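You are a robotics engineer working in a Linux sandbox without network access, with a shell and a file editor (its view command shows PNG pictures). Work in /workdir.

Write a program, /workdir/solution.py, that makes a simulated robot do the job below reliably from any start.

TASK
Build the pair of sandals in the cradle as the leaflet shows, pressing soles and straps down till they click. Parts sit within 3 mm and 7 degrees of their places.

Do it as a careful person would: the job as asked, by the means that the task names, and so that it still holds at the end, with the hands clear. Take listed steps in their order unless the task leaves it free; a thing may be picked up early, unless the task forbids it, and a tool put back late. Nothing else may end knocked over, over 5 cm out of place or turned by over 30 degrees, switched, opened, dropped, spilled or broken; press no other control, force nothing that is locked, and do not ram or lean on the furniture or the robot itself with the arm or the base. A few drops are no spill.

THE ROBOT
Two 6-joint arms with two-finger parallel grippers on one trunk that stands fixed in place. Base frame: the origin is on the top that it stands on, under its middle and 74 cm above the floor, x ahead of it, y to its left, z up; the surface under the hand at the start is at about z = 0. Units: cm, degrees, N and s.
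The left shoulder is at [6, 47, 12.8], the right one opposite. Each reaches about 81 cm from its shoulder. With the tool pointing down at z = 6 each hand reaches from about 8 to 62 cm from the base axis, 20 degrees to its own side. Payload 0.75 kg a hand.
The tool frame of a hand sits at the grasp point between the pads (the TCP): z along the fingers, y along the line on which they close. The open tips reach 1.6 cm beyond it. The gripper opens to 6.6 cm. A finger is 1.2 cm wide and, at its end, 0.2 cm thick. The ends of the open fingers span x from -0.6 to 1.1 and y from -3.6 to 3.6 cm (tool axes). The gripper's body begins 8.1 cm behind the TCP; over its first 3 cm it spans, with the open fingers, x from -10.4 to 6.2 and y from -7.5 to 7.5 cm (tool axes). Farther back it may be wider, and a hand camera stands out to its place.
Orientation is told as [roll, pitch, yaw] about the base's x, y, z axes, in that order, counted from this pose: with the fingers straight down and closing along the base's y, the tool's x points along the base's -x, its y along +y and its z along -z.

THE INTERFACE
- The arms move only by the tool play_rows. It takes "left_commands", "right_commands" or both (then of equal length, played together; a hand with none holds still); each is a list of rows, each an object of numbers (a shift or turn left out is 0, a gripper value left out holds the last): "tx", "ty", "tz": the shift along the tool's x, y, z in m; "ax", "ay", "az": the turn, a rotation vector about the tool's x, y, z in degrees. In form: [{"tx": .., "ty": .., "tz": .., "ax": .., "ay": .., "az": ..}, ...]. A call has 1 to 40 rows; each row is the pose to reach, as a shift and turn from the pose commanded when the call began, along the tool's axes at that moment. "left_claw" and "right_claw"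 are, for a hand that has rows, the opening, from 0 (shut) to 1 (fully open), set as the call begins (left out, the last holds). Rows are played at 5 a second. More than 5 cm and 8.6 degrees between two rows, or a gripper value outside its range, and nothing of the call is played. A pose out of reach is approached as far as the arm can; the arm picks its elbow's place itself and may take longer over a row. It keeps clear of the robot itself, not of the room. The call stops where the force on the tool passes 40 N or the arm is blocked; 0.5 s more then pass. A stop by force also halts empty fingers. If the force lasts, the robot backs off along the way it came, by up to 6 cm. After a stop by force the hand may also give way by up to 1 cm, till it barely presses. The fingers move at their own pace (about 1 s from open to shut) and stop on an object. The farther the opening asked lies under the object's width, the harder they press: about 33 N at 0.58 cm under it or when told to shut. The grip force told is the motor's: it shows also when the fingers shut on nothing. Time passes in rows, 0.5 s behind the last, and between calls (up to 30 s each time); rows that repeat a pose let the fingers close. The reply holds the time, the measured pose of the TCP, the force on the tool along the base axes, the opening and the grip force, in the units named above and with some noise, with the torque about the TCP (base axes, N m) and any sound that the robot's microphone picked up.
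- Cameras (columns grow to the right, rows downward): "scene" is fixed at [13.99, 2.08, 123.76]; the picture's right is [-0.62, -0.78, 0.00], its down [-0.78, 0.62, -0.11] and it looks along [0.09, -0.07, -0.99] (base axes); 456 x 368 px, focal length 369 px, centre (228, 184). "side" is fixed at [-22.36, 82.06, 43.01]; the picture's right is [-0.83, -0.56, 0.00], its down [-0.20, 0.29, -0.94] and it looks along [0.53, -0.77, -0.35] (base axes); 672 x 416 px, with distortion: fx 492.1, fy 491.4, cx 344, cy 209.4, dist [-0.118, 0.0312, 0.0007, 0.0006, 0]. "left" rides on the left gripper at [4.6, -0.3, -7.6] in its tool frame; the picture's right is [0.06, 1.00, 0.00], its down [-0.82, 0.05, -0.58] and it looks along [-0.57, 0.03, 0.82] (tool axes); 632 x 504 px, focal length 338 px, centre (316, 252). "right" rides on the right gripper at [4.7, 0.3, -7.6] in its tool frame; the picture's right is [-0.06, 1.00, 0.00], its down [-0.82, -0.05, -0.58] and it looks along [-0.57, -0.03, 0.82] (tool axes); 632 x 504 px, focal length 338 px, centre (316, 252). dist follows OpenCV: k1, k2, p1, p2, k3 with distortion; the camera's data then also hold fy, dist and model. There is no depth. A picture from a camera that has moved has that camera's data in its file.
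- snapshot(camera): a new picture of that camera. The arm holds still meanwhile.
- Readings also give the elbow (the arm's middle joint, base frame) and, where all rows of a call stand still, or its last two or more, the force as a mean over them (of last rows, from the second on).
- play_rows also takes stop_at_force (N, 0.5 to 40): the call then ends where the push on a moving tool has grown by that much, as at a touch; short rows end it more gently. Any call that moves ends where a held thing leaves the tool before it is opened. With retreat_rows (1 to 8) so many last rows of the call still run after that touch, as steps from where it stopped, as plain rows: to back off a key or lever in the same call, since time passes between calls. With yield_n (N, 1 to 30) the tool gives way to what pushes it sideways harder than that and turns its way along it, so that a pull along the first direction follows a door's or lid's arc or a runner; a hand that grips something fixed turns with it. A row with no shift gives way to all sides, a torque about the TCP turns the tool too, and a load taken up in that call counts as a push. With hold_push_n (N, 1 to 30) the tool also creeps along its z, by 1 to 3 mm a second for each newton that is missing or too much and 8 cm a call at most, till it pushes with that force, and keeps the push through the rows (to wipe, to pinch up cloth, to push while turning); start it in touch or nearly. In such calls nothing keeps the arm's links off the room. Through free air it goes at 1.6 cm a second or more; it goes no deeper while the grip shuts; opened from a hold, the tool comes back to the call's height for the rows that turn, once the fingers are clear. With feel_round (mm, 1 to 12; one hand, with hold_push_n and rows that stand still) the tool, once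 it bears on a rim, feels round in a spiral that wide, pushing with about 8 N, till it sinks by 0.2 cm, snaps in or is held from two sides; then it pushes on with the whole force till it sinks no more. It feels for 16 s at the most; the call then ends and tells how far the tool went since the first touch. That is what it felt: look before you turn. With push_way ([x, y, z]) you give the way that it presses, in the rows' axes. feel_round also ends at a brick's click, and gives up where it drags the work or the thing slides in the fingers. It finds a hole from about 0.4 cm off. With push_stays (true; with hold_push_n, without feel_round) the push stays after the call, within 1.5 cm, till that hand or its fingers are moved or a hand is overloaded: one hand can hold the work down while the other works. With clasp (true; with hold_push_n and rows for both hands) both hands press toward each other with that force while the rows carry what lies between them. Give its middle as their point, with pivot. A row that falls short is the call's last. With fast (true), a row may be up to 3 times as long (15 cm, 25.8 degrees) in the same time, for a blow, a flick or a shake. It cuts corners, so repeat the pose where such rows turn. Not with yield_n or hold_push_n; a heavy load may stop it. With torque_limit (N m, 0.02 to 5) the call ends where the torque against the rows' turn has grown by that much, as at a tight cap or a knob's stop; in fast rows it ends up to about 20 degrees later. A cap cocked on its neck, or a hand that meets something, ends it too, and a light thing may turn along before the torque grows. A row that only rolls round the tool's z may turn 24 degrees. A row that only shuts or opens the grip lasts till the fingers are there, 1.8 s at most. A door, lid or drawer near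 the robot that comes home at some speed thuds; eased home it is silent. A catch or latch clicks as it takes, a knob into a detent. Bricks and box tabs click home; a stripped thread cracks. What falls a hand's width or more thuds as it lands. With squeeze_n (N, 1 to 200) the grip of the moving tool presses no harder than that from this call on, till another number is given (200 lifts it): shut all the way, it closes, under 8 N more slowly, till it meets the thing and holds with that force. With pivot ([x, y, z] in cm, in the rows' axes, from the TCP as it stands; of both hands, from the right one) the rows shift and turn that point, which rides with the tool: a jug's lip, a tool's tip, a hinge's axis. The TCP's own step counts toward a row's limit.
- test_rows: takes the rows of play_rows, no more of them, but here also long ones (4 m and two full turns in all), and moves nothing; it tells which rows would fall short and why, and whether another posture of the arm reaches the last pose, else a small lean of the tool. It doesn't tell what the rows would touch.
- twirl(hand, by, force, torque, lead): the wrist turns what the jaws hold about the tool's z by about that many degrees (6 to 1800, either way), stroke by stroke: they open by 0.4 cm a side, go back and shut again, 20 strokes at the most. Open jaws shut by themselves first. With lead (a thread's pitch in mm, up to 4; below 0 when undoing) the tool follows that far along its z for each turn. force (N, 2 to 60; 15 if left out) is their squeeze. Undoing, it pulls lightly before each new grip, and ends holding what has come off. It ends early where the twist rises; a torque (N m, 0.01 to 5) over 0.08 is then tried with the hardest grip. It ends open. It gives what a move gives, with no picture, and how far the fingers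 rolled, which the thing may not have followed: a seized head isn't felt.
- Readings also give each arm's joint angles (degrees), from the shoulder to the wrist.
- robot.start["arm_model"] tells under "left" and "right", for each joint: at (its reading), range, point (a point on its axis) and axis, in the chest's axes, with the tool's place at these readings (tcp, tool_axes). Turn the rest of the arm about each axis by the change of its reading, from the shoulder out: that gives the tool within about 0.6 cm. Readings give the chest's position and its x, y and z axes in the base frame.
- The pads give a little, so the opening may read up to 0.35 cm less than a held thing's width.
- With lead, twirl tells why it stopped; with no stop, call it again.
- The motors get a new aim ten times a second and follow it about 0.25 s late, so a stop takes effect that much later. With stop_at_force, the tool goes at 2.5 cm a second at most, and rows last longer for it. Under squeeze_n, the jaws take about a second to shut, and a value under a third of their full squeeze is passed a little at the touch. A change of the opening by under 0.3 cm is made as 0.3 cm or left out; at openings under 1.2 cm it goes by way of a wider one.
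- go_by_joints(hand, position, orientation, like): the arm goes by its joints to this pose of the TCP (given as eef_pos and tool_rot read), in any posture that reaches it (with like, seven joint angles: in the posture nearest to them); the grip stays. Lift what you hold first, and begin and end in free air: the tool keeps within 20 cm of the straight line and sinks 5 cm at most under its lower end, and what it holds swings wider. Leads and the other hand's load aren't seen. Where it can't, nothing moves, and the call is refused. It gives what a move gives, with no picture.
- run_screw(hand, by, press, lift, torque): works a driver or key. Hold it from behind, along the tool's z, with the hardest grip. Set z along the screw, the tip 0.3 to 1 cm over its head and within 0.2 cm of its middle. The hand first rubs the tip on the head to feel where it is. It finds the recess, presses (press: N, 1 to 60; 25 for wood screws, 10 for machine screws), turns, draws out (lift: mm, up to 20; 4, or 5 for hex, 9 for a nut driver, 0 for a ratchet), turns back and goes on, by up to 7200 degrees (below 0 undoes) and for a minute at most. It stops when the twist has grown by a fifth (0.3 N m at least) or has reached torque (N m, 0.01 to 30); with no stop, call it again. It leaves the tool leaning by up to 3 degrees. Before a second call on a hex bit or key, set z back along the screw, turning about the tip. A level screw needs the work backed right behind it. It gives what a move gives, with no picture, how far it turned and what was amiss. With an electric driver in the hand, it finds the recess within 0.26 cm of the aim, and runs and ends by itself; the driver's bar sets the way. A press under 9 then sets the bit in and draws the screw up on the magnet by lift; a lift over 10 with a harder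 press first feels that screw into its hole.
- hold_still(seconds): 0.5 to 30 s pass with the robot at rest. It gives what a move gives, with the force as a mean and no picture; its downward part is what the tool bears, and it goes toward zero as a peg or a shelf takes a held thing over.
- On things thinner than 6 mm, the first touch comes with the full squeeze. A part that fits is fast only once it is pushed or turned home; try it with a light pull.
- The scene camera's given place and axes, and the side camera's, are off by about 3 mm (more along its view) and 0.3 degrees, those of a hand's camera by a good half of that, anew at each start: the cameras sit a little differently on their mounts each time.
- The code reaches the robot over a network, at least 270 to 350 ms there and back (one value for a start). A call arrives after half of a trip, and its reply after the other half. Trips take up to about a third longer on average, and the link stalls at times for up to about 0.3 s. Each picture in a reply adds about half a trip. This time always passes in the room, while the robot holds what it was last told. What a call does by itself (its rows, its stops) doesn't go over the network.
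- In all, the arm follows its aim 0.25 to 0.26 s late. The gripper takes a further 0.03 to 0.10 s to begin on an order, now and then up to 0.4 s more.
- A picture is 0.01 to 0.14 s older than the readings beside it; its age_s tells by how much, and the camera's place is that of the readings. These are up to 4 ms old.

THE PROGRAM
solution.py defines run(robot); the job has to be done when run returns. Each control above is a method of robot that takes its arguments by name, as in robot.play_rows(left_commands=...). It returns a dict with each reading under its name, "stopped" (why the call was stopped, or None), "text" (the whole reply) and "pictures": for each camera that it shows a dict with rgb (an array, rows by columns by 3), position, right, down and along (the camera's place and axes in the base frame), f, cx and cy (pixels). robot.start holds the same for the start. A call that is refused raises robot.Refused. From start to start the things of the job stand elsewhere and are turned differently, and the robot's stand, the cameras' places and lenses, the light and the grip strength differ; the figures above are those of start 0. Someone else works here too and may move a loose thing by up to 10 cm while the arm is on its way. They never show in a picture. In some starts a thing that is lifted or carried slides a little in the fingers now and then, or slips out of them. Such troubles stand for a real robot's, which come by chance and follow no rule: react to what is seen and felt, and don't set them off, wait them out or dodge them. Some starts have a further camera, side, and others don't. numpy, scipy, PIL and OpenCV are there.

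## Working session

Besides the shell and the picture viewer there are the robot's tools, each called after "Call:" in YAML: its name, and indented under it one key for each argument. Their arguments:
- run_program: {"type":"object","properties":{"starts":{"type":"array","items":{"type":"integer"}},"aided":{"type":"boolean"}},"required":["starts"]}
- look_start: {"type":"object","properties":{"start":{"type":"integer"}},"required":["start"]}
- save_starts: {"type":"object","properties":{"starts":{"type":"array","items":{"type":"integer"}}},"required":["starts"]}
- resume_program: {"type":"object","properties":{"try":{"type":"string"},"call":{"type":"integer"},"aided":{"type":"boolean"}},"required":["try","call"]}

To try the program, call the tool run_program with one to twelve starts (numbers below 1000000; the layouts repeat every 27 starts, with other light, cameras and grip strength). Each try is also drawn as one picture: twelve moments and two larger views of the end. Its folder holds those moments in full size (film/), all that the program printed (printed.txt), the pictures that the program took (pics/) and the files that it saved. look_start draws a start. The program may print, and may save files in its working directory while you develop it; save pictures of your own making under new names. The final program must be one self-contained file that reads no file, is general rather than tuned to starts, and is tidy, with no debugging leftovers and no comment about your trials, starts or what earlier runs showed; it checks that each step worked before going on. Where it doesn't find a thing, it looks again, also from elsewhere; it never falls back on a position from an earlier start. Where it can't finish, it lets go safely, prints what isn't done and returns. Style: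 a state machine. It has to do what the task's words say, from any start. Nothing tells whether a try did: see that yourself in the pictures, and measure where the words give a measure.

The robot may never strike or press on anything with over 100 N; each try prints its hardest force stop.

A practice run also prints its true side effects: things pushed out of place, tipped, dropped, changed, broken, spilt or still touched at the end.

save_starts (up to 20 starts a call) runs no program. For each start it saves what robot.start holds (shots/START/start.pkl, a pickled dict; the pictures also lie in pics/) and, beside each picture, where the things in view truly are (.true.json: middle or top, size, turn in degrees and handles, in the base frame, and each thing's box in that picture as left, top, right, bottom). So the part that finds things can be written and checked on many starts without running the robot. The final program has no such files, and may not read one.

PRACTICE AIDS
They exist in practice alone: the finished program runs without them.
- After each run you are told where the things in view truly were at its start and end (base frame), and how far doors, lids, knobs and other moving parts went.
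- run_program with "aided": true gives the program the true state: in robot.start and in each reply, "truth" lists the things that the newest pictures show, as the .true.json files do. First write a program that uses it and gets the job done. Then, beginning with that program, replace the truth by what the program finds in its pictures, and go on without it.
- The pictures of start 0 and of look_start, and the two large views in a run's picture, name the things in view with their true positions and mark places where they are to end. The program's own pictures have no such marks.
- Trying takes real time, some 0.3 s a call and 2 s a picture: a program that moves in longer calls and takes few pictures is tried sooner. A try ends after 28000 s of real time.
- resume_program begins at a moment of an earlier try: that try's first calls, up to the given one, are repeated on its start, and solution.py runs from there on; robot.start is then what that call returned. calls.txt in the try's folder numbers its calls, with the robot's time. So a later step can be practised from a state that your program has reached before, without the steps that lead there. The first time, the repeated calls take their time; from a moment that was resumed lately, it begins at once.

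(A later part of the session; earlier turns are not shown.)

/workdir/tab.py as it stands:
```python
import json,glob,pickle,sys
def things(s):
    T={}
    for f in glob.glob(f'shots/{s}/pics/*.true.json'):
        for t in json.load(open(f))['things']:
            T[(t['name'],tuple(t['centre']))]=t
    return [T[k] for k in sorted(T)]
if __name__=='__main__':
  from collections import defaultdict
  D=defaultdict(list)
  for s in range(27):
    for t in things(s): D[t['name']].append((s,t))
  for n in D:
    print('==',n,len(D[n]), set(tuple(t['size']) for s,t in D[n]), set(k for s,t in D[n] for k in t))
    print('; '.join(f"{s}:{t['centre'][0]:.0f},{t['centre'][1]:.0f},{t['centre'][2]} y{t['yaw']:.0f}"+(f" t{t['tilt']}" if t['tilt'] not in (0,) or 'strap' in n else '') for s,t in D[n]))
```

View /workdir/pics/a.png

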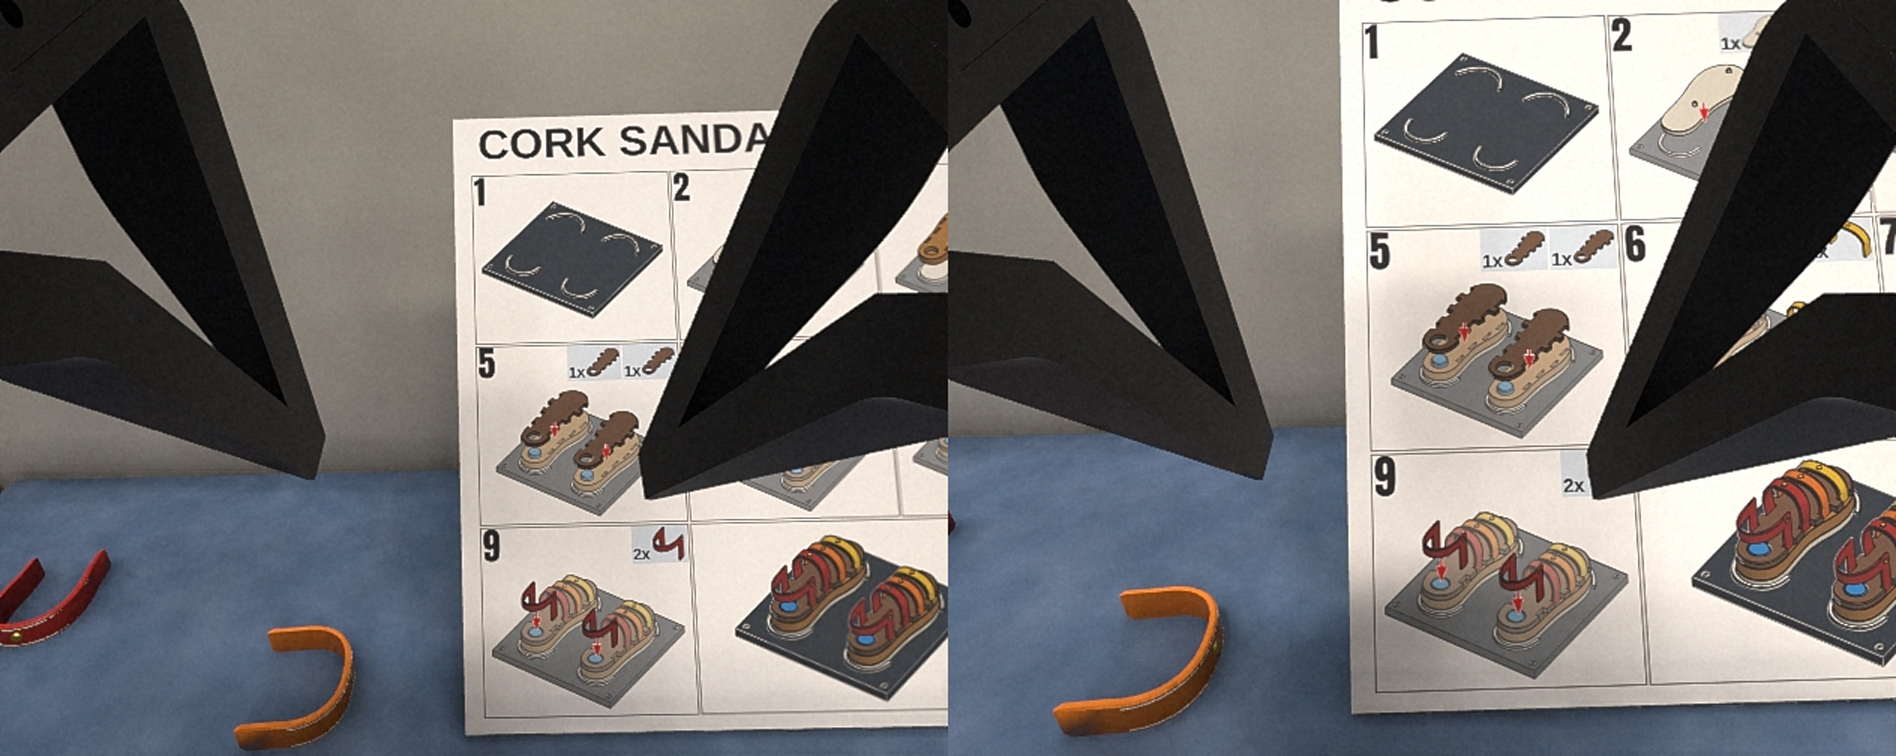

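```bash
mkdir -p /workdir/dev; cd /workdir; cat > dev/kin.py <<'E'
import numpy as np
from scipy.spatial.transform import Rotation as Rot
R0=np.diag([-1.,1.,-1.])
def rv(v): return Rot.from_rotvec(np.asarray(v,float),degrees=True).as_matrix()
def vr(R): return Rot.from_matrix(R).as_rotvec(degrees=True)
def T(R=None,p=(0,0,0)):
    M=np.eye(4)
    if R is not None: M[:3,:3]=R
    M[:3,3]=p; return M
def inv(M): return T(M[:3,:3].T,-M[:3,:3].T@M[:3,3])
def rpy(a): return Rot.from_euler('xyz',a,degrees=True).as_matrix()@R0
def torpy(R): return Rot.from_matrix(R@R0).as_euler('xyz',degrees=True)
Rx=lambda a: rv([a,0,0]); Ry=lambda a: rv([0,a,0]); Rz=lambda a: rv([0,0,a])
SG={'left':-1,'right':1}
SH={'left':np.array([6,47,12.8]),'right':np.array([6,-47,12.8])}
LO=np.array([-175,-104,2,-175,-105,-175.]);HI=np.array([175,70,178,175,126,175.])
def fk(h,q):
    s=SG[h]
    R=Rz(s*q[0])@Ry(q[1]); p=SH[h]+R@[6,0,30]
    R=R@Ry(q[2]-90); p=p+R@[30,0,0]
    R=R@Rx(s*q[3])@Ry(q[4])@Rx(s*q[5]); p=p+R@[19.97,0,0]
    return T(R@np.array([[0,0,1],[0,1,0],[-1,0,0.]]),p)
def ik(h,M,flip=False):
    s=SG[h]; w=M[:3,3]-19.97*M[:3,2]-SH[h]
    a=np.degrees(np.arctan2(w[1],w[0])); r=np.hypot(w[0],w[1]); d=np.hypot(r,w[2]); L=np.hypot(6,30)
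    if d>L+30-1e-3: return None
    al=np.degrees(np.arccos((L*L+d*d-900)/(2*L*d))); be=np.degrees(np.arccos((L*L+900-d*d)/(2*L*30)))
    off=np.degrees(np.arctan2(6,30))
    q2=np.degrees(np.arctan2(r,w[2]))-al-off; q3=180-be+off
    W=(Rz(a)@Ry(q2+q3-90)).T@M[:3,:3]@np.array([[0,0,1],[0,1,0],[-1,0,0.]]).T
    e=Rot.from_matrix(W).as_euler('XYX',degrees=True)
    if flip: e=np.array([(e[0]+360)%360-180,-e[1],(e[2]+360)%360-180])
    return np.array([s*a,q2,q3,s*e[0],e[1],s*e[2]])
class Bot:
    def __init__(s,robot):
        s.r=robot; s.last=robot.start; s.log=[]; s.n=0
    def pose(s,h): return T(rpy(s.last[h+'_tool_rot']),s.last[h+'_eef_pos'])
    def q(s,h): return np.array(s.last[h+'_joint angles'])[[0,1,3,4,5,6]]
    def rows(s,h,Ms,base=None,claw=None,**kw):
        base=s.pose(h) if base is None else base
        out=[]
        for M in Ms:
            D=inv(base)@M; a=vr(D[:3,:3]); p=D[:3,3]/100
            out.append(dict(tx=p[0],ty=p[1],tz=p[2],ax=a[0],ay=a[1],az=a[2]))
        out=[{k:float(v) for k,v in r.items()} for r in out]
        k={h+'_commands':out}
        if claw is not None: k[h+'_claw']=claw
        s.last=s.r.play_rows(**k,**kw); s.n+=1
        return s.last
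    def line(s,A,B,step=3.,turn=7.):
        a=vr(A[:3,:3].T@B[:3,:3]); n=int(max(1,np.ceil(np.linalg.norm(B[:3,3]-A[:3,3])/step),np.ceil(np.linalg.norm(a)/turn)))
        return [T(A[:3,:3]@rv(a*k/n),A[:3,3]+(B[:3,3]-A[:3,3])*k/n) for k in range(1,n+1)]
    def move(s,h,M,fix=1,step=3.,**kw):
        L=s.line(s.pose(h),M,step)
        base=s.pose(h)
        while L:
            s.rows(h,L[:40],base,**kw); base=L[:40][-1]; L=L[40:]
        if s.last['stopped']: print('STOP',s.last['stopped']); return s.last
        for i in range(fix): s.rows(h,s.line(s.pose(h),M))
        return s.last
    def snap(s,c,tag=''):
        r=s.r.snapshot(camera=c); s.n+=1; p=r['pictures'][c]
        s.log.append(dict(cam=c,tag=tag,pic=p,read={k:v for k,v in s.last.items() if k not in('pictures','text','truth')},truth=r.get('truth')))
        return p
    def save(s):
        import pickle; pickle.dump(s.log,open('log.pkl','wb'))
CAM={'left':np.array([4.6,-.3,-7.6]),'right':np.array([4.7,.3,-7.6])}
def look(target,dist,az,el,roll=0):
    """tool pose whose camera looks at target, heading az, el degrees off the vertical"""
    R=Rz(az)@Ry(-el)@Rz(roll)@Ry(35)@R0
    along=R@np.array([-.57,0,.82]); c=np.array(target)-dist*along
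    return T(R,c-R@[4.65,0,-7.6])
E
cat > solution.py <<'E'
import sys; sys.path.insert(0,'/workdir/dev')
from kin import *
def run(robot):
    b=Bot(robot)
    for h in ('left','right'):
        print(b.pose(h).round(3), fk(h,b.q(h)).round(3), ik(h,b.pose(h)), b.q(h))
    def visit(h,t,d,az,el,tag):
        M=look(t,d,az,el); q=ik(h,M)
        if q is None or (q<LO).any() or (q>HI).any() or M[2,3]<4.5: print('skip',tag,t,d,az,el,q); return
        A=b.pose(h)
        # keep q6 inside its range by going in joint space
        q0=b.q(h); n=int(np.ceil(max(np.abs(q-q0).max()/4,np.linalg.norm(M[:3,3]-A[:3,3])/2.5,1)))
        Ms=[]
        for k in range(1,n+1):
            P=fk(h,q0+(q-q0)*k/n); P[2,3]=max(P[2,3],min(A[2,3],M[2,3])); Ms.append(P)
        base=fk(h,q0)
        while Ms:
            b.rows(h,Ms[:20],base); base=Ms[:20][-1]; Ms=Ms[20:]
            if b.last['stopped']: print(b.last['stopped']); break
        b.snap(h,tag); print(len(b.log)-1,tag,b.last[h+'_eef_pos'],M[:3,3].round(1),b.q(h))
    h='left'
    for t,tag in [((27,2,1),'cradle'),((25,8.5,1),'outsole'),((24.4,19.6,1.8),'mid'),((13.8,29.2,.7),'foot')]:
        for d,az,el in [(24,0,10),(18,-45,15),(17,-90,20),(17,0,30),(20,-135,25),(17,45,35),(14,-60,35)]:
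            visit(h,t,d,az,el,tag)
    for t,tag in [((29.3,32.6,.8),'toe'),((50.5,21.3,.8),'middle'),((56.3,38.8,.8),'ankle'),((22.3,42.5,.8),'cushion'),((42,30,1),'rack')]:
        for d,az,el in [(15,0,25),(14,-60,35),(14,60,35),(14,-120,35),(14,0,50)]:
            visit(h,t,d,az,el,tag)
    visit(h,(20,28,1),25,0,20,'x')
    for d,az,el in [(15,0,25),(14,-60,35),(14,-120,35),(14,-170,35),(14,-90,50),(14,-90,20)]:
        visit(h,(1.5,28,1.5),d,az,el,'heel')
    visit(h,(35,40,1),30,0,30,'x')
    h='right'
    for t,tag in [((25.4,-36.2,1.8),'rmid'),((21,-24,1),'rout'),((27,-10,1),'cradle')]:
        for d,az,el in [(24,0,10),(18,45,15),(17,90,20),(17,0,30)]:
            visit(h,t,d,az,el,tag)
    for t in [(58,-15,12),(58,-8,12)]:
        visit(h,t,24,15,60,'leaf')
    b.save()
E
```

```text
(no output)
```

Call:
run_program:
  starts: [0]

```text
start 0: the program ran to its end; ended at 440 s after 182 calls; force stops 0; side effects: none; picture: runs/004_start0/film.png
truly, at the start (base frame, cm): left outsole middle [25.0, 8.5, 0.8], turned -3.0 degrees; heel cushion middle [22.3, 42.5, 0.8], turned -6.0 degrees; right outsole middle [21.1, -24.1, 0.8], turned 175.0 degrees; heel cushion middle [24.3, -63.4, 0.8], turned -152.0 degrees; left cork midsole middle [24.4, 19.6, 0.9], turned 5.0 degrees; left footbed middle [13.8, 29.2, 0.4], turned -4.0 degrees; heel strap middle [1.5, 28.0, 0.9], turned 0.0 degrees; ankle strap middle [56.3, 38.8, 0.8], turned 138.0 degrees; middle strap middle [50.5, 21.3, 0.8], turned 147.0 degrees; toe strap middle [29.3, 32.6, 0.8], turned 53.0 degrees; right cork midsole middle [25.4, -36.2, 0.9], turned -5.0 degrees; right footbed middle [26.4, -49.3, 0.4], turned 5.0 degrees; heel strap middle [41.2, -57.1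, 0.9], turned 57.0 degrees; ankle strap middle [43.3, -15.0, 0.8], turned -165.0 degrees; middle strap middle [51.7, -47.8, 0.8], turned 104.0 degrees; toe strap middle [31.5, -50.3, 1.5], turned 58.0 degrees
truly, at the end (base frame, cm): left outsole middle [25.0, 8.5, 0.8], turned -3.0 degrees; heel cushion middle [22.3, 42.5, 0.8], turned -6.0 degrees; right outsole middle [21.1, -24.1, 0.8], turned 175.0 degrees; heel cushion middle [24.3, -63.4, 0.8], turned -152.0 degrees; left cork midsole middle [24.4, 19.6, 0.9], turned 5.0 degrees; left footbed middle [13.8, 29.2, 0.4], turned -4.0 degrees; heel strap middle [1.5, 28.0, 0.9], turned 0.0 degrees; ankle strap middle [56.3, 38.8, 0.8], turned 138.0 degrees; middle strap middle [50.5, 21.3, 0.8], turned 147.0 degrees; toe strap middle [29.3, 32.6, 0.8], turned 53.0 degrees; right cork midsole middle [25.4, -36.2, 0.9], turned -5.0 degrees; right footbed middle [26.4, -49.3, 0.4], turned 5.0 degrees; heel strap middle [41.2, -57.1, 0.9], turned 57.0 degrees; ankle strap middle [43.3, -15.0, 0.8], turned -165.0 degrees; middle strap middle [51.7, -47.8, 0.8], turned 104.0 degrees; toe strap middle [31.5, -50.3, 1.5], turned 58.0 degrees
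 39.35261044]
44 rack [39.03, 30.5, 6.23] [39.  30.   6.3] [ 24.4  15.6 102.7   4.2  71.5  22.6]
45 rack [40.43, 32.35, 4.47] [40.3 32.9  4.9] [ 2.310e+01  1.270e+01  1.102e+02 -1.000e-01  5.760e+01 -3.660e+01]
46 rack [40.18, 27.82, 5.2] [40.3 27.1  4.9] [ 29.3  14.2 106.3   0.   58.8  89.1]
47 rack [43.45, 32.27, 4.92] [43.7 32.9  4.9] [ 2.150e+01  1.660e+01  1.034e+02 -1.000e-01  6.020e+01 -9.820e+01]
skip rack (42, 30, 1) 14 0 50 [ 32.57216479   4.61986146 124.78479733 -12.90992894  38.5841261
  41.83581044]
48 x [14.62, 28.21, 15.92] [14.1 28.  15.9] [ 54.2 -22.3 126.8  11.7  84.1  52. ]
49 heel [-1.61, 27.98, 6.83] [-1.5 28.   6.8] [102.7 -22.1 145.1  11.4  55.2  96.2]
50 heel [-0.09, 30.95, 5.26] [-0.2 30.9  5.4] [110.8 -24.9 150.1   0.   55.1  51.7]
51 heel [3.02, 30.97, 5.37] [ 3.2 30.9  5.4] [ 1.007e+02 -2.750e+01  1.516e+02 -1.000e-01  5.580e+01 -2.000e+01]
52 heel [4.78, 28.97, 5.12] [ 4.8 28.6  5.4] [ 9.400e+01 -2.250e+01  1.487e+02 -1.000e-01  5.430e+01 -7.600e+01]
skip heel (1.5, 28, 1.5) 14 -90 50 [115.09046898 -40.33085806 162.28528175  -8.96742418  44.7578129
  30.7296468 ]
53 heel [1.8, 30.15, 6.21] [ 1.5 30.2  6.1] [100.8 -14.5 140.9   2.9  68.2   9.1]
54 x [23.54, 40.05, 18.42] [24.1 40.  19. ] [ 18.9 -27.8 125.2   2.6  88.9  18.2]
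55 rmid [22.78, -36.24, 16.63] [ 22.3 -36.2  16.6] [ 23.8 -13.8 120.4   9.   96.3  23. ]
56 rmid [23.31, -38.16, 10.7] [ 23.4 -38.2  10.4] [ 31.4 -12.7 130.2  -4.3  81.4 -11.3]
57 rmid [25.21, -39.48, 8.83] [ 25.4 -39.4   9.2] [ 33.3 -16.2 136.6 -13.2  69.1 -51.1]
58 rmid [20.87, -36.2, 8.62] [ 20.9 -36.2   8.6] [ 33.1 -23.9 142.    2.9  66.   30. ]
59 rout [18.05, -24.45, 15.34] [ 17.9 -24.   15.8] [ 47.8  -7.4 116.5  18.1  88.1  45.7]
60 rout [19.17, -25.53, 10.19] [ 19.  -26.    9.6] [ 55.4  -1.7 119.4   4.   81.3   9.9]
61 rout [20.94, -27.17, 8.16] [ 21.  -27.2   8.4] [ 59.1  -3.9 125.6  -8.   72.3 -27.7]
62 rout [16.56, -24.22, 7.79] [ 16.5 -24.    7.8] [ 61.8 -10.8 132.3   4.8  60.7  58.2]
63 cradle [23.61, -10.2, 15.55] [ 23.9 -10.   15.8] [54.9 19.7 80.6 19.9 94.9 54.2]
64 cradle [25.34, -11.83, 10.16] [ 25.  -12.    9.6] [58.6 24.1 82.7  5.3 91.7 13.8]
65 cradle [26.97, -13.28, 7.37] [ 27.  -13.2   8.4] [ 61.6  22.6  90.3  -7.1  81.9 -26.4]
66 cradle [22.64, -10.13, 7.92] [ 22.5 -10.    7.8] [63.6 15.6 98.6  4.6 68.1 60.7]
67 leaf [44.61, -18.76, 18.16] [ 45.2 -18.4  19.1] [ 40.    9.6  89.8 -10.7  59.5  29.5]
68 leaf [45.11, -11.72, 20.18] [ 45.2 -11.4  19.1] [ 47.   18.2  74.3 -14.5  65.6  35.1]
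```

```bash
cd /workdir; head -24 runs/004_start0/printed.txt | cut -c1-200; cat > dev/sheet.py <<'E'
import pickle,sys,cv2,numpy as np
def load(run): return pickle.load(open(f'/workdir/runs/{run}/log.pkl','rb'))
def sheet(L,ids,cols=3,scale=1.0,out='/workdir/pics/a.png'):
    ims=[]
    for i in ids:
        im=cv2.rotate(np.ascontiguousarray(L[i]['pic']['rgb'][...,::-1]),cv2.ROTATE_180)
        im=cv2.resize(im,(int(632*scale),int(504*scale)),interpolation=cv2.INTER_CUBIC if scale>1 else cv2.INTER_AREA)
        cv2.putText(im,f"{i} {L[i]['tag']}",(5,20),0,0.6,(0,255,255),2); ims.append(im)
    while len(ims)%cols: ims.append(ims[0]*0)
    cv2.imwrite(out,np.vstack([np.hstack(ims[k:k+cols]) for k in range(0,len(ims),cols)]))
if __name__=='__main__':
    sheet(load(sys.argv[1]),eval(sys.argv[2]),int(sys.argv[3]),float(sys.argv[4]))
E
python3 dev/sheet.py 004_start0 "[0,1,2,7,14,16,21,23,63]" 3 1
```

```text
[[-1.000e+00 -2.000e-03 -1.900e-02  3.963e+01]
 [-2.000e-03  1.000e+00  2.000e-03  4.694e+01]
 [ 1.900e-02  2.000e-03 -1.000e+00  2.810e+01]
 [ 0.000e+00  0.000e+00  0.000e+00  1.000e+00]] [[-1.0000e+00 -2.0000e-03 -1.9000e-02  3.9671e+01]
 [-2.0000e-03  1.0000e+00  2.0000e-03  4.6917e+01]
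 [ 1.9000e-02  2.0000e-03 -1.0000e+00  2.8102e+01]
 [ 0.0000e+00  0.0000e+00  0.0000e+00  1.0000e+00]] [ 1.58654722e-01 -2.97991745e+00  8.33956515e+01 -9.67102167e-02
  1.00684691e+02  2.40676927e-01] [ 2.000e-01 -2.900e+00  8.330e+01 -1.000e-01  1.007e+02  3.000e-01]
[[-1.000e+00 -0.000e+00 -1.900e-02  3.837e+01]
 [-0.000e+00  1.000e+00 -2.000e-03 -4.641e+01]
 [ 1.900e-02 -2.000e-03 -1.000e+00  2.875e+01]
 [ 0.000e+00  0.000e+00  0.000e+00  1.000e+00]] [[-1.0000e+00 -1.0000e-03 -1.9000e-02  3.8409e+01]
 [-1.0000e-03  1.0000e+00 -2.0000e-03 -4.6412e+01]
 [ 1.9000e-02 -2.0000e-03 -1.0000e+00  2.8767e+01]
 [ 0.0000e+00  0.0000e+00  0.0000e+00  1.0000e+00]] [ 1.09293071e+00 -5.17938524e+00  8.46209727e+01 -8.06662608e-02
  1.01660108e+02  1.07642721e+00] [ 1.100e+00 -5.100e+00  8.450e+01 -1.000e-01  1.017e+02  1.000e+00]
0 cradle [24.2, 2.26, 15.03] [23.9  2.  15.8] [ 59.7  35.7  55.2  20.7 102.3  61.9]
1 cradle [25.14, 3.79, 10.12] [25.   4.   9.6] [ 63.4  39.4  56.8   6.6 102.2  19.5]
2 cradle [26.98, 5.36, 7.26] [27.   5.2  8.4] [ 65.8  36.3  67.2  -5.9  91.6 -23.7]
3 cradle [22.67, 2.09, 7.85] [22.5  2.   7.8] [67.8 28.8 77.6  4.5 75.4 65.9]
4 cradle [29.78, 5.64, 10.53] [30.6  5.6 10.8] [ 64.   28.4  73.4  -9.4  82.  -69.4]
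5 cradle [24.14, -1.35, 8.57] [23.4 -1.6  7.3] [ 69.5  34.3  66.7  -0.3  77.9 114.6]
6 cradle [24.86, 4.45, 4.21] [25.3  4.9  4.9] [65.9 28.1 86.   0.5 66.6  6.1]
7 outsole [21.72, 8.87, 15.45] [21.9  8.5 15.8] [57.8 20.  80.5 20.6 93.9 55.6]
```

View /workdir/pics/a.png

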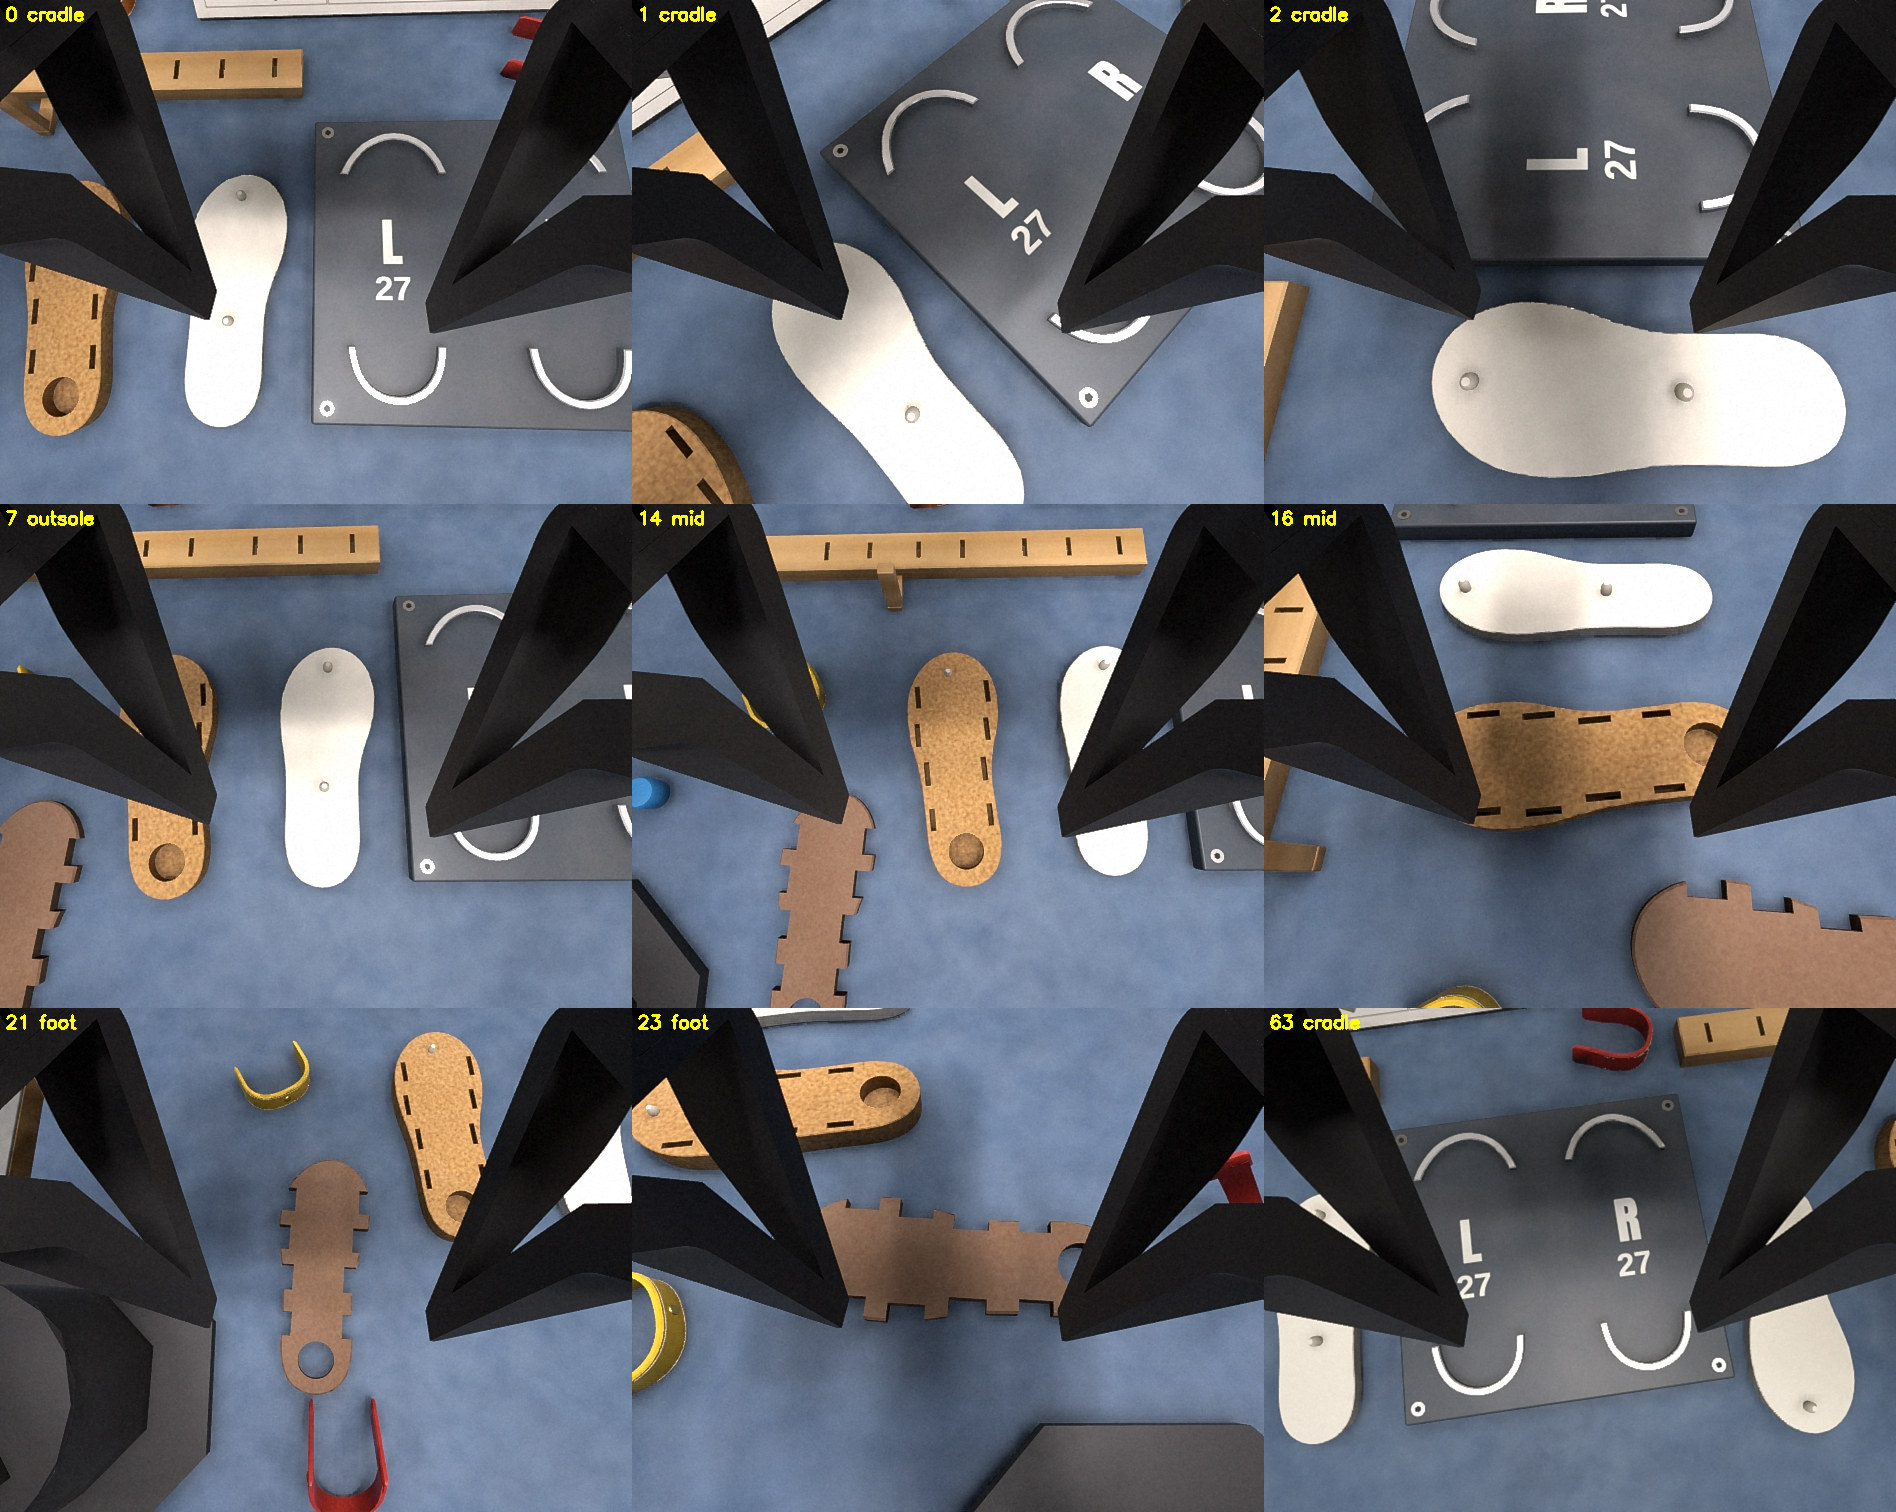

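```bash
cd /workdir; awk '{print $1,$2}' runs/004_start0/printed.txt | grep -E '^[0-9]+ [a-z]' | tr '\n' ';'; cat > dev/crop.py <<'E'
import sys; sys.path.insert(0,'/workdir/dev')
from sheet import *
def crops(L,items,cols,w=220,h=200,s=2.2):
    ims=[]
    for it in items:
        i,cx,cy=it if isinstance(it,tuple) else (it,316,252)
        im=cv2.rotate(np.ascontiguousarray(L[i]['pic']['rgb'][...,::-1]),cv2.ROTATE_180)
        im=cv2.getRectSubPix(im,(w,h),(cx,cy)); im=cv2.resize(im,None,fx=s,fy=s,interpolation=cv2.INTER_CUBIC)
        cv2.putText(im,f"{i}",(5,20),0,0.6,(0,255,255),2); ims.append(im)
    while len(ims)%cols: ims.append(ims[0]*0)
    cv2.imwrite('/workdir/pics/a.png',np.vstack([np.hstack(ims[k:k+cols]) for k in range(0,len(ims),cols)]))
if __name__=='__main__': crops(load(sys.argv[1]),eval(sys.argv[2]),int(sys.argv[3]),*eval(sys.argv[4]))
E
python3 dev/crop.py 004_start0 "[28,29,30,31,32,33,36,37,38,49,50,51,52,53,41]" 5 "(200,200,1.9)"
```

```text
0 cradle;1 cradle;2 cradle;3 cradle;4 cradle;5 cradle;6 cradle;7 outsole;8 outsole;9 outsole;10 outsole;11 outsole;12 outsole;13 outsole;14 mid;15 mid;16 mid;17 mid;18 mid;19 mid;20 mid;21 foot;22 foot;23 foot;24 foot;25 foot;26 foot;27 foot;28 toe;29 toe;30 toe;31 toe;32 middle;33 middle;34 middle;35 middle;36 ankle;37 ankle;38 ankle;39 ankle;40 cushion;41 cushion;42 cushion;43 cushion;44 rack;45 rack;46 rack;47 rack;48 x;49 heel;50 heel;51 heel;52 heel;53 heel;54 x;55 rmid;56 rmid;57 rmid;58 rmid;59 rout;60 rout;61 rout;62 rout;63 cradle;64 cradle;65 cradle;66 cradle;67 leaf;68 leaf;
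```

View /workdir/pics/a.png

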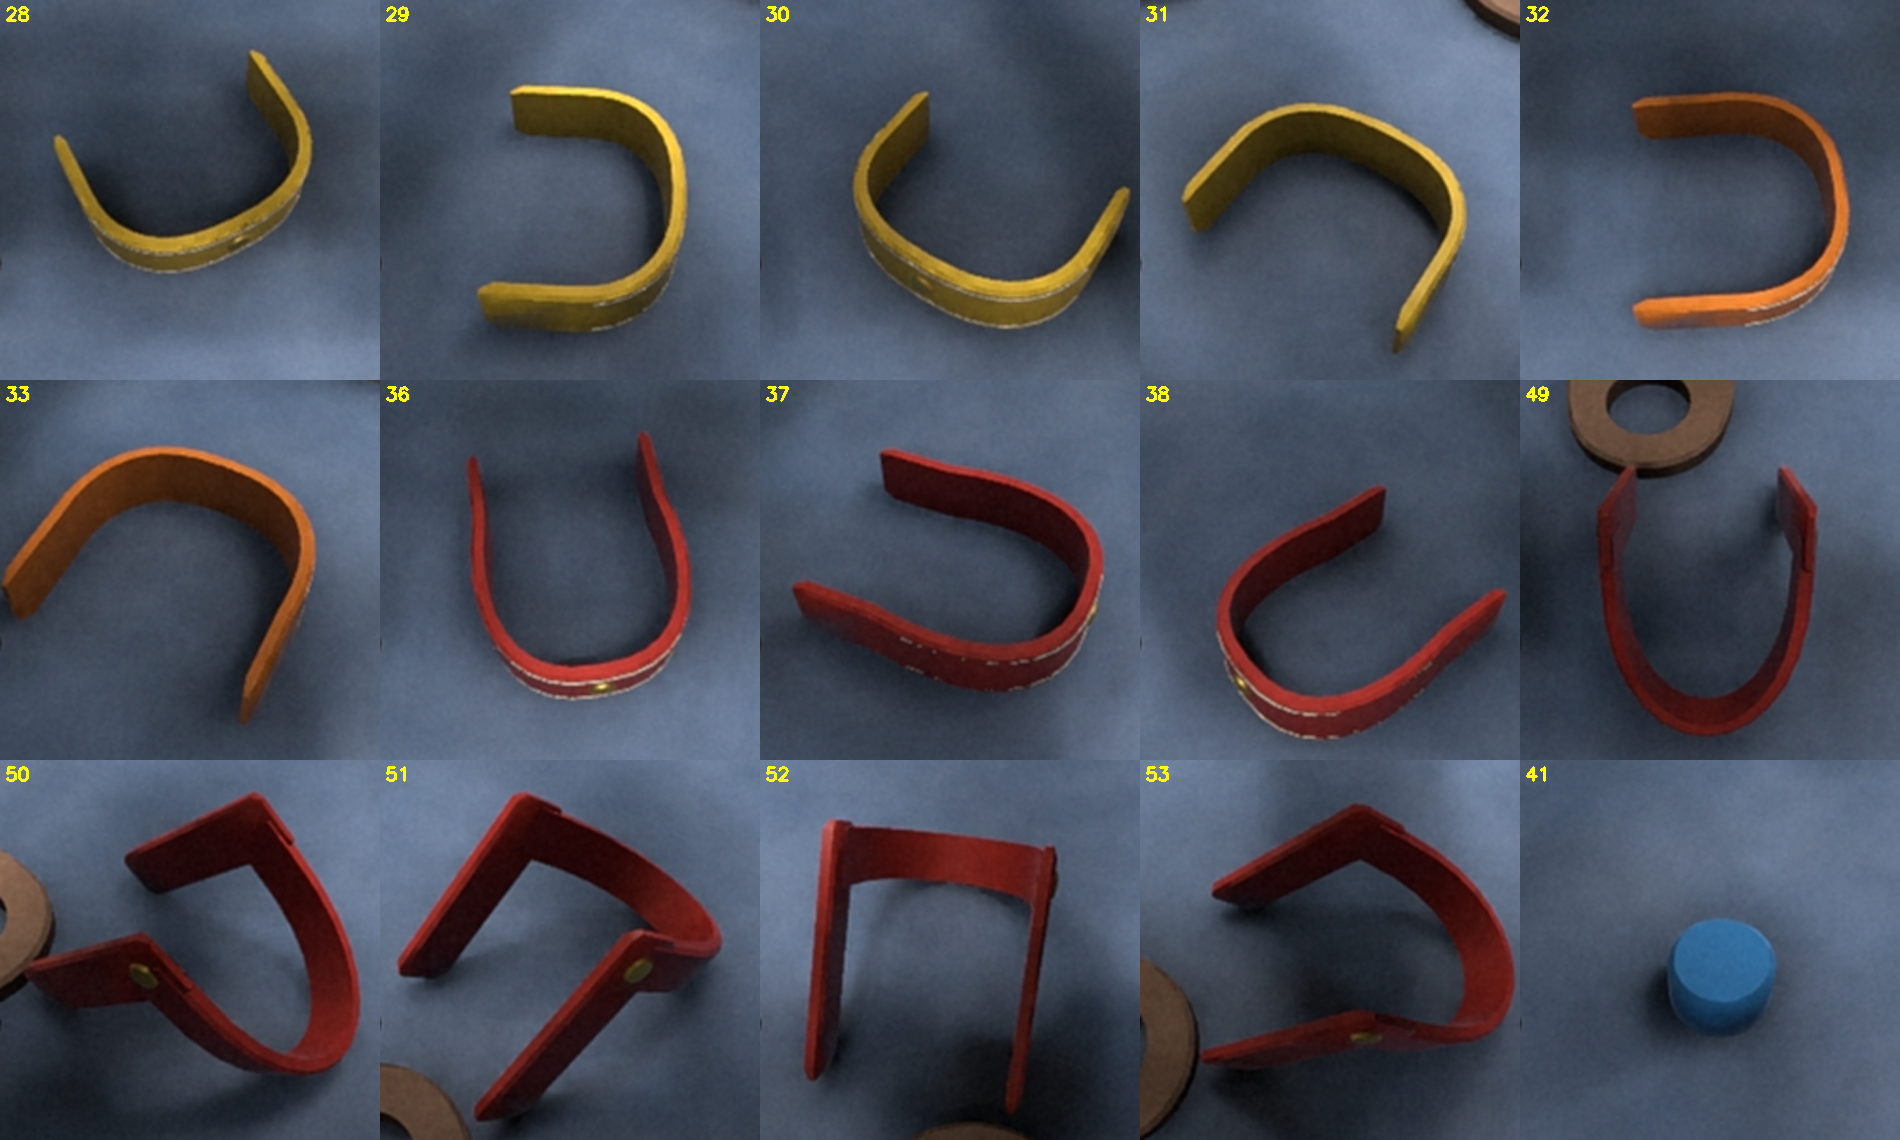

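```bash
cd /workdir
python3 -c "
import pickle,numpy as np,sys
sys.path.insert(0,'dev')
from kin import *
for s in range(27):
    d=pickle.load(open(f'shots/{s}/start.pkl','rb')); P=d['pictures']
    o=f'{s} '
    for c in ['scene','left','right','side']:
        if c not in P: continue
        p=P[c]; o+=f\"| {c[:2]} f{p['f']} {p['cx']},{p['cy']} {'D' if 'dist' in p else ''}\"
        if c in('left','right'):
            M=T(rpy(d[c+'_tool_rot']),d[c+'_eef_pos']); C=T(np.c_[p['right'],p['down'],p['along']],p['position']); X=inv(M)@C
            o+=f' {X[:3,3].round(1)} {X[:3,2].round(2)}' if c=='left' else ''
        elif c=='scene': o+=f\" {np.round(p['position']).astype(int)}\"
    print(o, d['chest position'][2], d['arm_model']['left']['point'][1])
"
```

```text
0 | sc f368.8 228.0,184.0  [ 14   2 124]| le f338.2 316.0,252.0  [ 4.6 -0.4 -7.5] [-0.57  0.03  0.82]| ri f338.2 316.0,252.0 | si f492.1 344.0,209.4 D 12.8 [6.0, 47.0, 0.0]
1 | sc f312.6 228.0,184.0  [  0   3 120]| le f338.2 316.0,252.0  [ 4.7 -0.2 -7.5] [-0.57  0.03  0.82]| ri f338.2 316.0,252.0 | si f514.0 344.0,209.4 D 12.79 [6.0, 47.0, 0.0]
2 | sc f366.0 228.0,184.0  [ 41  25 153]| le f338.2 316.0,252.0  [ 4.6 -0.2 -7.5] [-0.57  0.03  0.82]| ri f338.2 316.0,252.0 | si f514.0 344.0,209.4 D 12.79 [6.0, 47.0, 0.0]
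3 | sc f294.4 228.0,184.0  [ 32   7 122]| le f338.2 316.0,252.0  [ 4.5 -0.2 -7.5] [-0.57  0.03  0.82]| ri f338.2 316.0,252.0 | si f457.8 344.0,209.4 D 12.81 [6.0, 47.0, 0.0]
4 | sc f505.5 228.0,184.0  [-19  -3 150]| le f338.2 316.0,252.0  [ 4.7 -0.3 -7.5] [-0.57  0.03  0.82]| ri f338.2 316.0,252.0 | si f488.6 344.0,209.4 D 12.79 [6.0, 47.0, 0.0]
5 | sc f391.6 228.0,184.0  [ 44  -4 127]| le f338.2 316.0,252.0  [ 4.6 -0.2 -7.6] [-0.57  0.03  0.82]| ri f338.2 316.0,252.0 | si f364.3 344.0,209.4 D 12.8 [6.0, 47.0, 0.0]
6 | sc f477.0 228.0,184.0  [-14 -21 152]| le f338.2 316.0,252.0  [ 4.7 -0.3 -7.5] [-0.57  0.03  0.82]| ri f338.2 316.0,252.0 | si f514.0 344.0,209.4 D 12.8 [6.0, 47.0, 0.0]
7 | sc f339.1 228.0,184.0  [  6   6 117]| le f338.2 316.0,252.0  [ 4.7 -0.3 -7.5] [-0.57  0.04  0.82]| ri f338.2 316.0,252.0 | si f505.1 344.0,209.4 D 12.79 [6.0, 47.0, 0.0]
8 | sc f321.9 228.0,184.0  [  0  20 117]| le f338.2 316.0,252.0  [ 4.6 -0.2 -7.5] [-0.57  0.03  0.82]| ri f338.2 316.0,252.0 | si f514.0 344.0,209.4 D 12.8 [6.0, 47.0, 0.0]
9 | sc f323.9 228.0,184.0  [  4  -1 120]| le f338.2 316.0,252.0  [ 4.8 -0.3 -7.5] [-0.57  0.03  0.82]| ri f338.2 316.0,252.0 | si f514.0 344.0,209.4 D 12.81 [6.0, 47.0, 0.0]
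10 | sc f299.1 228.0,184.0  [ 32 -26 117]| le f338.2 316.0,252.0  [ 4.7 -0.4 -7.5] [-0.57  0.04  0.82]| ri f338.2 316.0,252.0 | si f367.6 344.0,209.4 D 12.8 [6.0, 47.0, 0.0]
11 | sc f312.8 228.0,184.0  [  3  10 121]| le f338.2 316.0,252.0  [ 4.7 -0.2 -7.5] [-0.57  0.03  0.82]| ri f338.2 316.0,252.0 | si f514.0 344.0,209.4 D 12.79 [6.0, 47.0, 0.0]
12 | sc f344.7 228.0,184.0  [ 50  -2 113]| le f338.2 316.0,252.0  [ 4.6 -0.2 -7.5] [-0.57  0.04  0.82]| ri f338.2 316.0,252.0 | si f514.0 344.0,209.4 D 12.8 [6.0, 47.0, 0.0]
13 | sc f449.7 228.0,184.0  [-16  25 144]| le f338.2 316.0,252.0  [ 4.6 -0.3 -7.5] [-0.57  0.03  0.82]| ri f338.2 316.0,252.0 | si f394.6 344.0,209.4 D 12.81 [6.0, 47.0, 0.0]
14 | sc f433.6 228.0,184.0  [-14  18 152]| le f338.2 316.0,252.0  [ 4.6 -0.2 -7.5] [-0.57  0.03  0.82]| ri f338.2 316.0,252.0 | si f514.0 344.0,209.4 D 12.8 [6.0, 47.0, 0.0]
15 | sc f326.5 228.0,184.0  [ 59   5 117]| le f338.2 316.0,252.0  [ 4.6 -0.3 -7.5] [-0.57  0.03  0.82]| ri f338.2 316.0,252.0 | si f483.2 344.0,209.4 D 12.79 [6.0, 47.0, 0.0]
16 | sc f343.0 228.0,184.0  [ 61 -34 112]| le f338.2 316.0,252.0  [ 4.6 -0.3 -7.5] [-0.57  0.03  0.82]| ri f338.2 316.0,252.0 | si f514.0 344.0,209.4 D 12.79 [6.0, 47.0, 0.0]
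17 | sc f473.5 228.0,184.0  [ 47   5 155]| le f338.2 316.0,252.0  [ 4.6 -0.2 -7.5] [-0.57  0.04  0.82]| ri f338.2 316.0,252.0 | si f459.2 344.0,209.4 D 12.82 [6.0, 47.0, 0.0]
18 | sc f355.4 228.0,184.0  [ 53  17 122]| le f338.2 316.0,252.0  [ 4.7 -0.3 -7.5] [-0.57  0.04  0.82]| ri f338.2 316.0,252.0 | si f514.0 344.0,209.4 D 12.79 [6.0, 47.0, 0.0]
19 | sc f294.0 228.0,184.0  [  5  22 117]| le f338.2 316.0,252.0  [ 4.7 -0.2 -7.5] [-0.57  0.04  0.82]| ri f338.2 316.0,252.0 | si f360.5 344.0,209.4 D 12.81 [6.0, 47.0, 0.0]
20 | sc f335.0 228.0,184.0  [ 15 -10 122]| le f338.2 316.0,252.0  [ 4.6 -0.2 -7.5] [-0.57  0.03  0.82]| ri f338.2 316.0,252.0 | si f489.7 344.0,209.4 D 12.81 [6.0, 47.0, 0.0]
21 | sc f397.7 228.0,184.0  [ 29 -42 153]| le f338.2 316.0,252.0  [ 4.7 -0.2 -7.5] [-0.57  0.04  0.82]| ri f338.2 316.0,252.0 | si f514.0 344.0,209.4 D 12.8 [6.0, 47.0, 0.0]
22 | sc f493.8 228.0,184.0  [-11 -23 157]| le f338.2 316.0,252.0  [ 4.5 -0.3 -7.5] [-0.58  0.03  0.82]| ri f338.2 316.0,252.0 | si f514.0 344.0,209.4 D 12.8 [6.0, 47.0, 0.0]
23 | sc f353.9 228.0,184.0  [ 26 -15 115]| le f338.2 316.0,252.0  [ 4.6 -0.2 -7.5] [-0.57  0.03  0.82]| ri f338.2 316.0,252.0 | si f508.6 344.0,209.4 D 12.8 [6.0, 47.0, 0.0]
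24 | sc f480.6 228.0,184.0  [ 61 -33 153]| le f338.2 316.0,252.0  [ 4.7 -0.4 -7.5] [-0.57  0.04  0.82]| ri f338.2 316.0,252.0 | si f352.2 344.0,209.4 D 12.81 [6.0, 47.0, 0.0]
25 | sc f495.2 228.0,184.0  [ 42  -5 155]| le f338.2 316.0,252.0  [ 4.5 -0.3 -7.5] [-0.57  0.03  0.82]| ri f338.2 316.0,252.0 | si f500.7 344.0,209.4 D 12.79 [6.0, 47.0, 0.0]
26 | sc f357.8 228.0,184.0  [  4  -3 119]| le f338.2 316.0,252.0  [ 4.7 -0.3 -7.5] [-0.57  0.03  0.82]| ri f338.2 316.0,252.0 | si f434.3 344.0,209.4 D 12.8 [6.0, 47.0, 0.0]
```

```bash
cd /workdir; python3 -c "
import pickle,numpy as np,cv2
out=[]
for c in ['left','right']:
  acc=[]
  for s in range(27):
    d=pickle.load(open(f'shots/{s}/start.pkl','rb')); acc.append(d['pictures'][c]['rgb'].astype(float))
  A=np.array(acc); out.append(np.sqrt(A.mean(0)/255)*255)
cv2.imwrite('pics/a.png',cv2.resize(np.hstack(out)[...,::-1].astype(np.uint8),None,fx=1.5,fy=1.5,interpolation=cv2.INTER_CUBIC))
"; find / -name "*.stl" -o -name "*.STL" -o -name "*.obj" 2>/dev/null | grep -v proc | head
```

```text
(no output)
```

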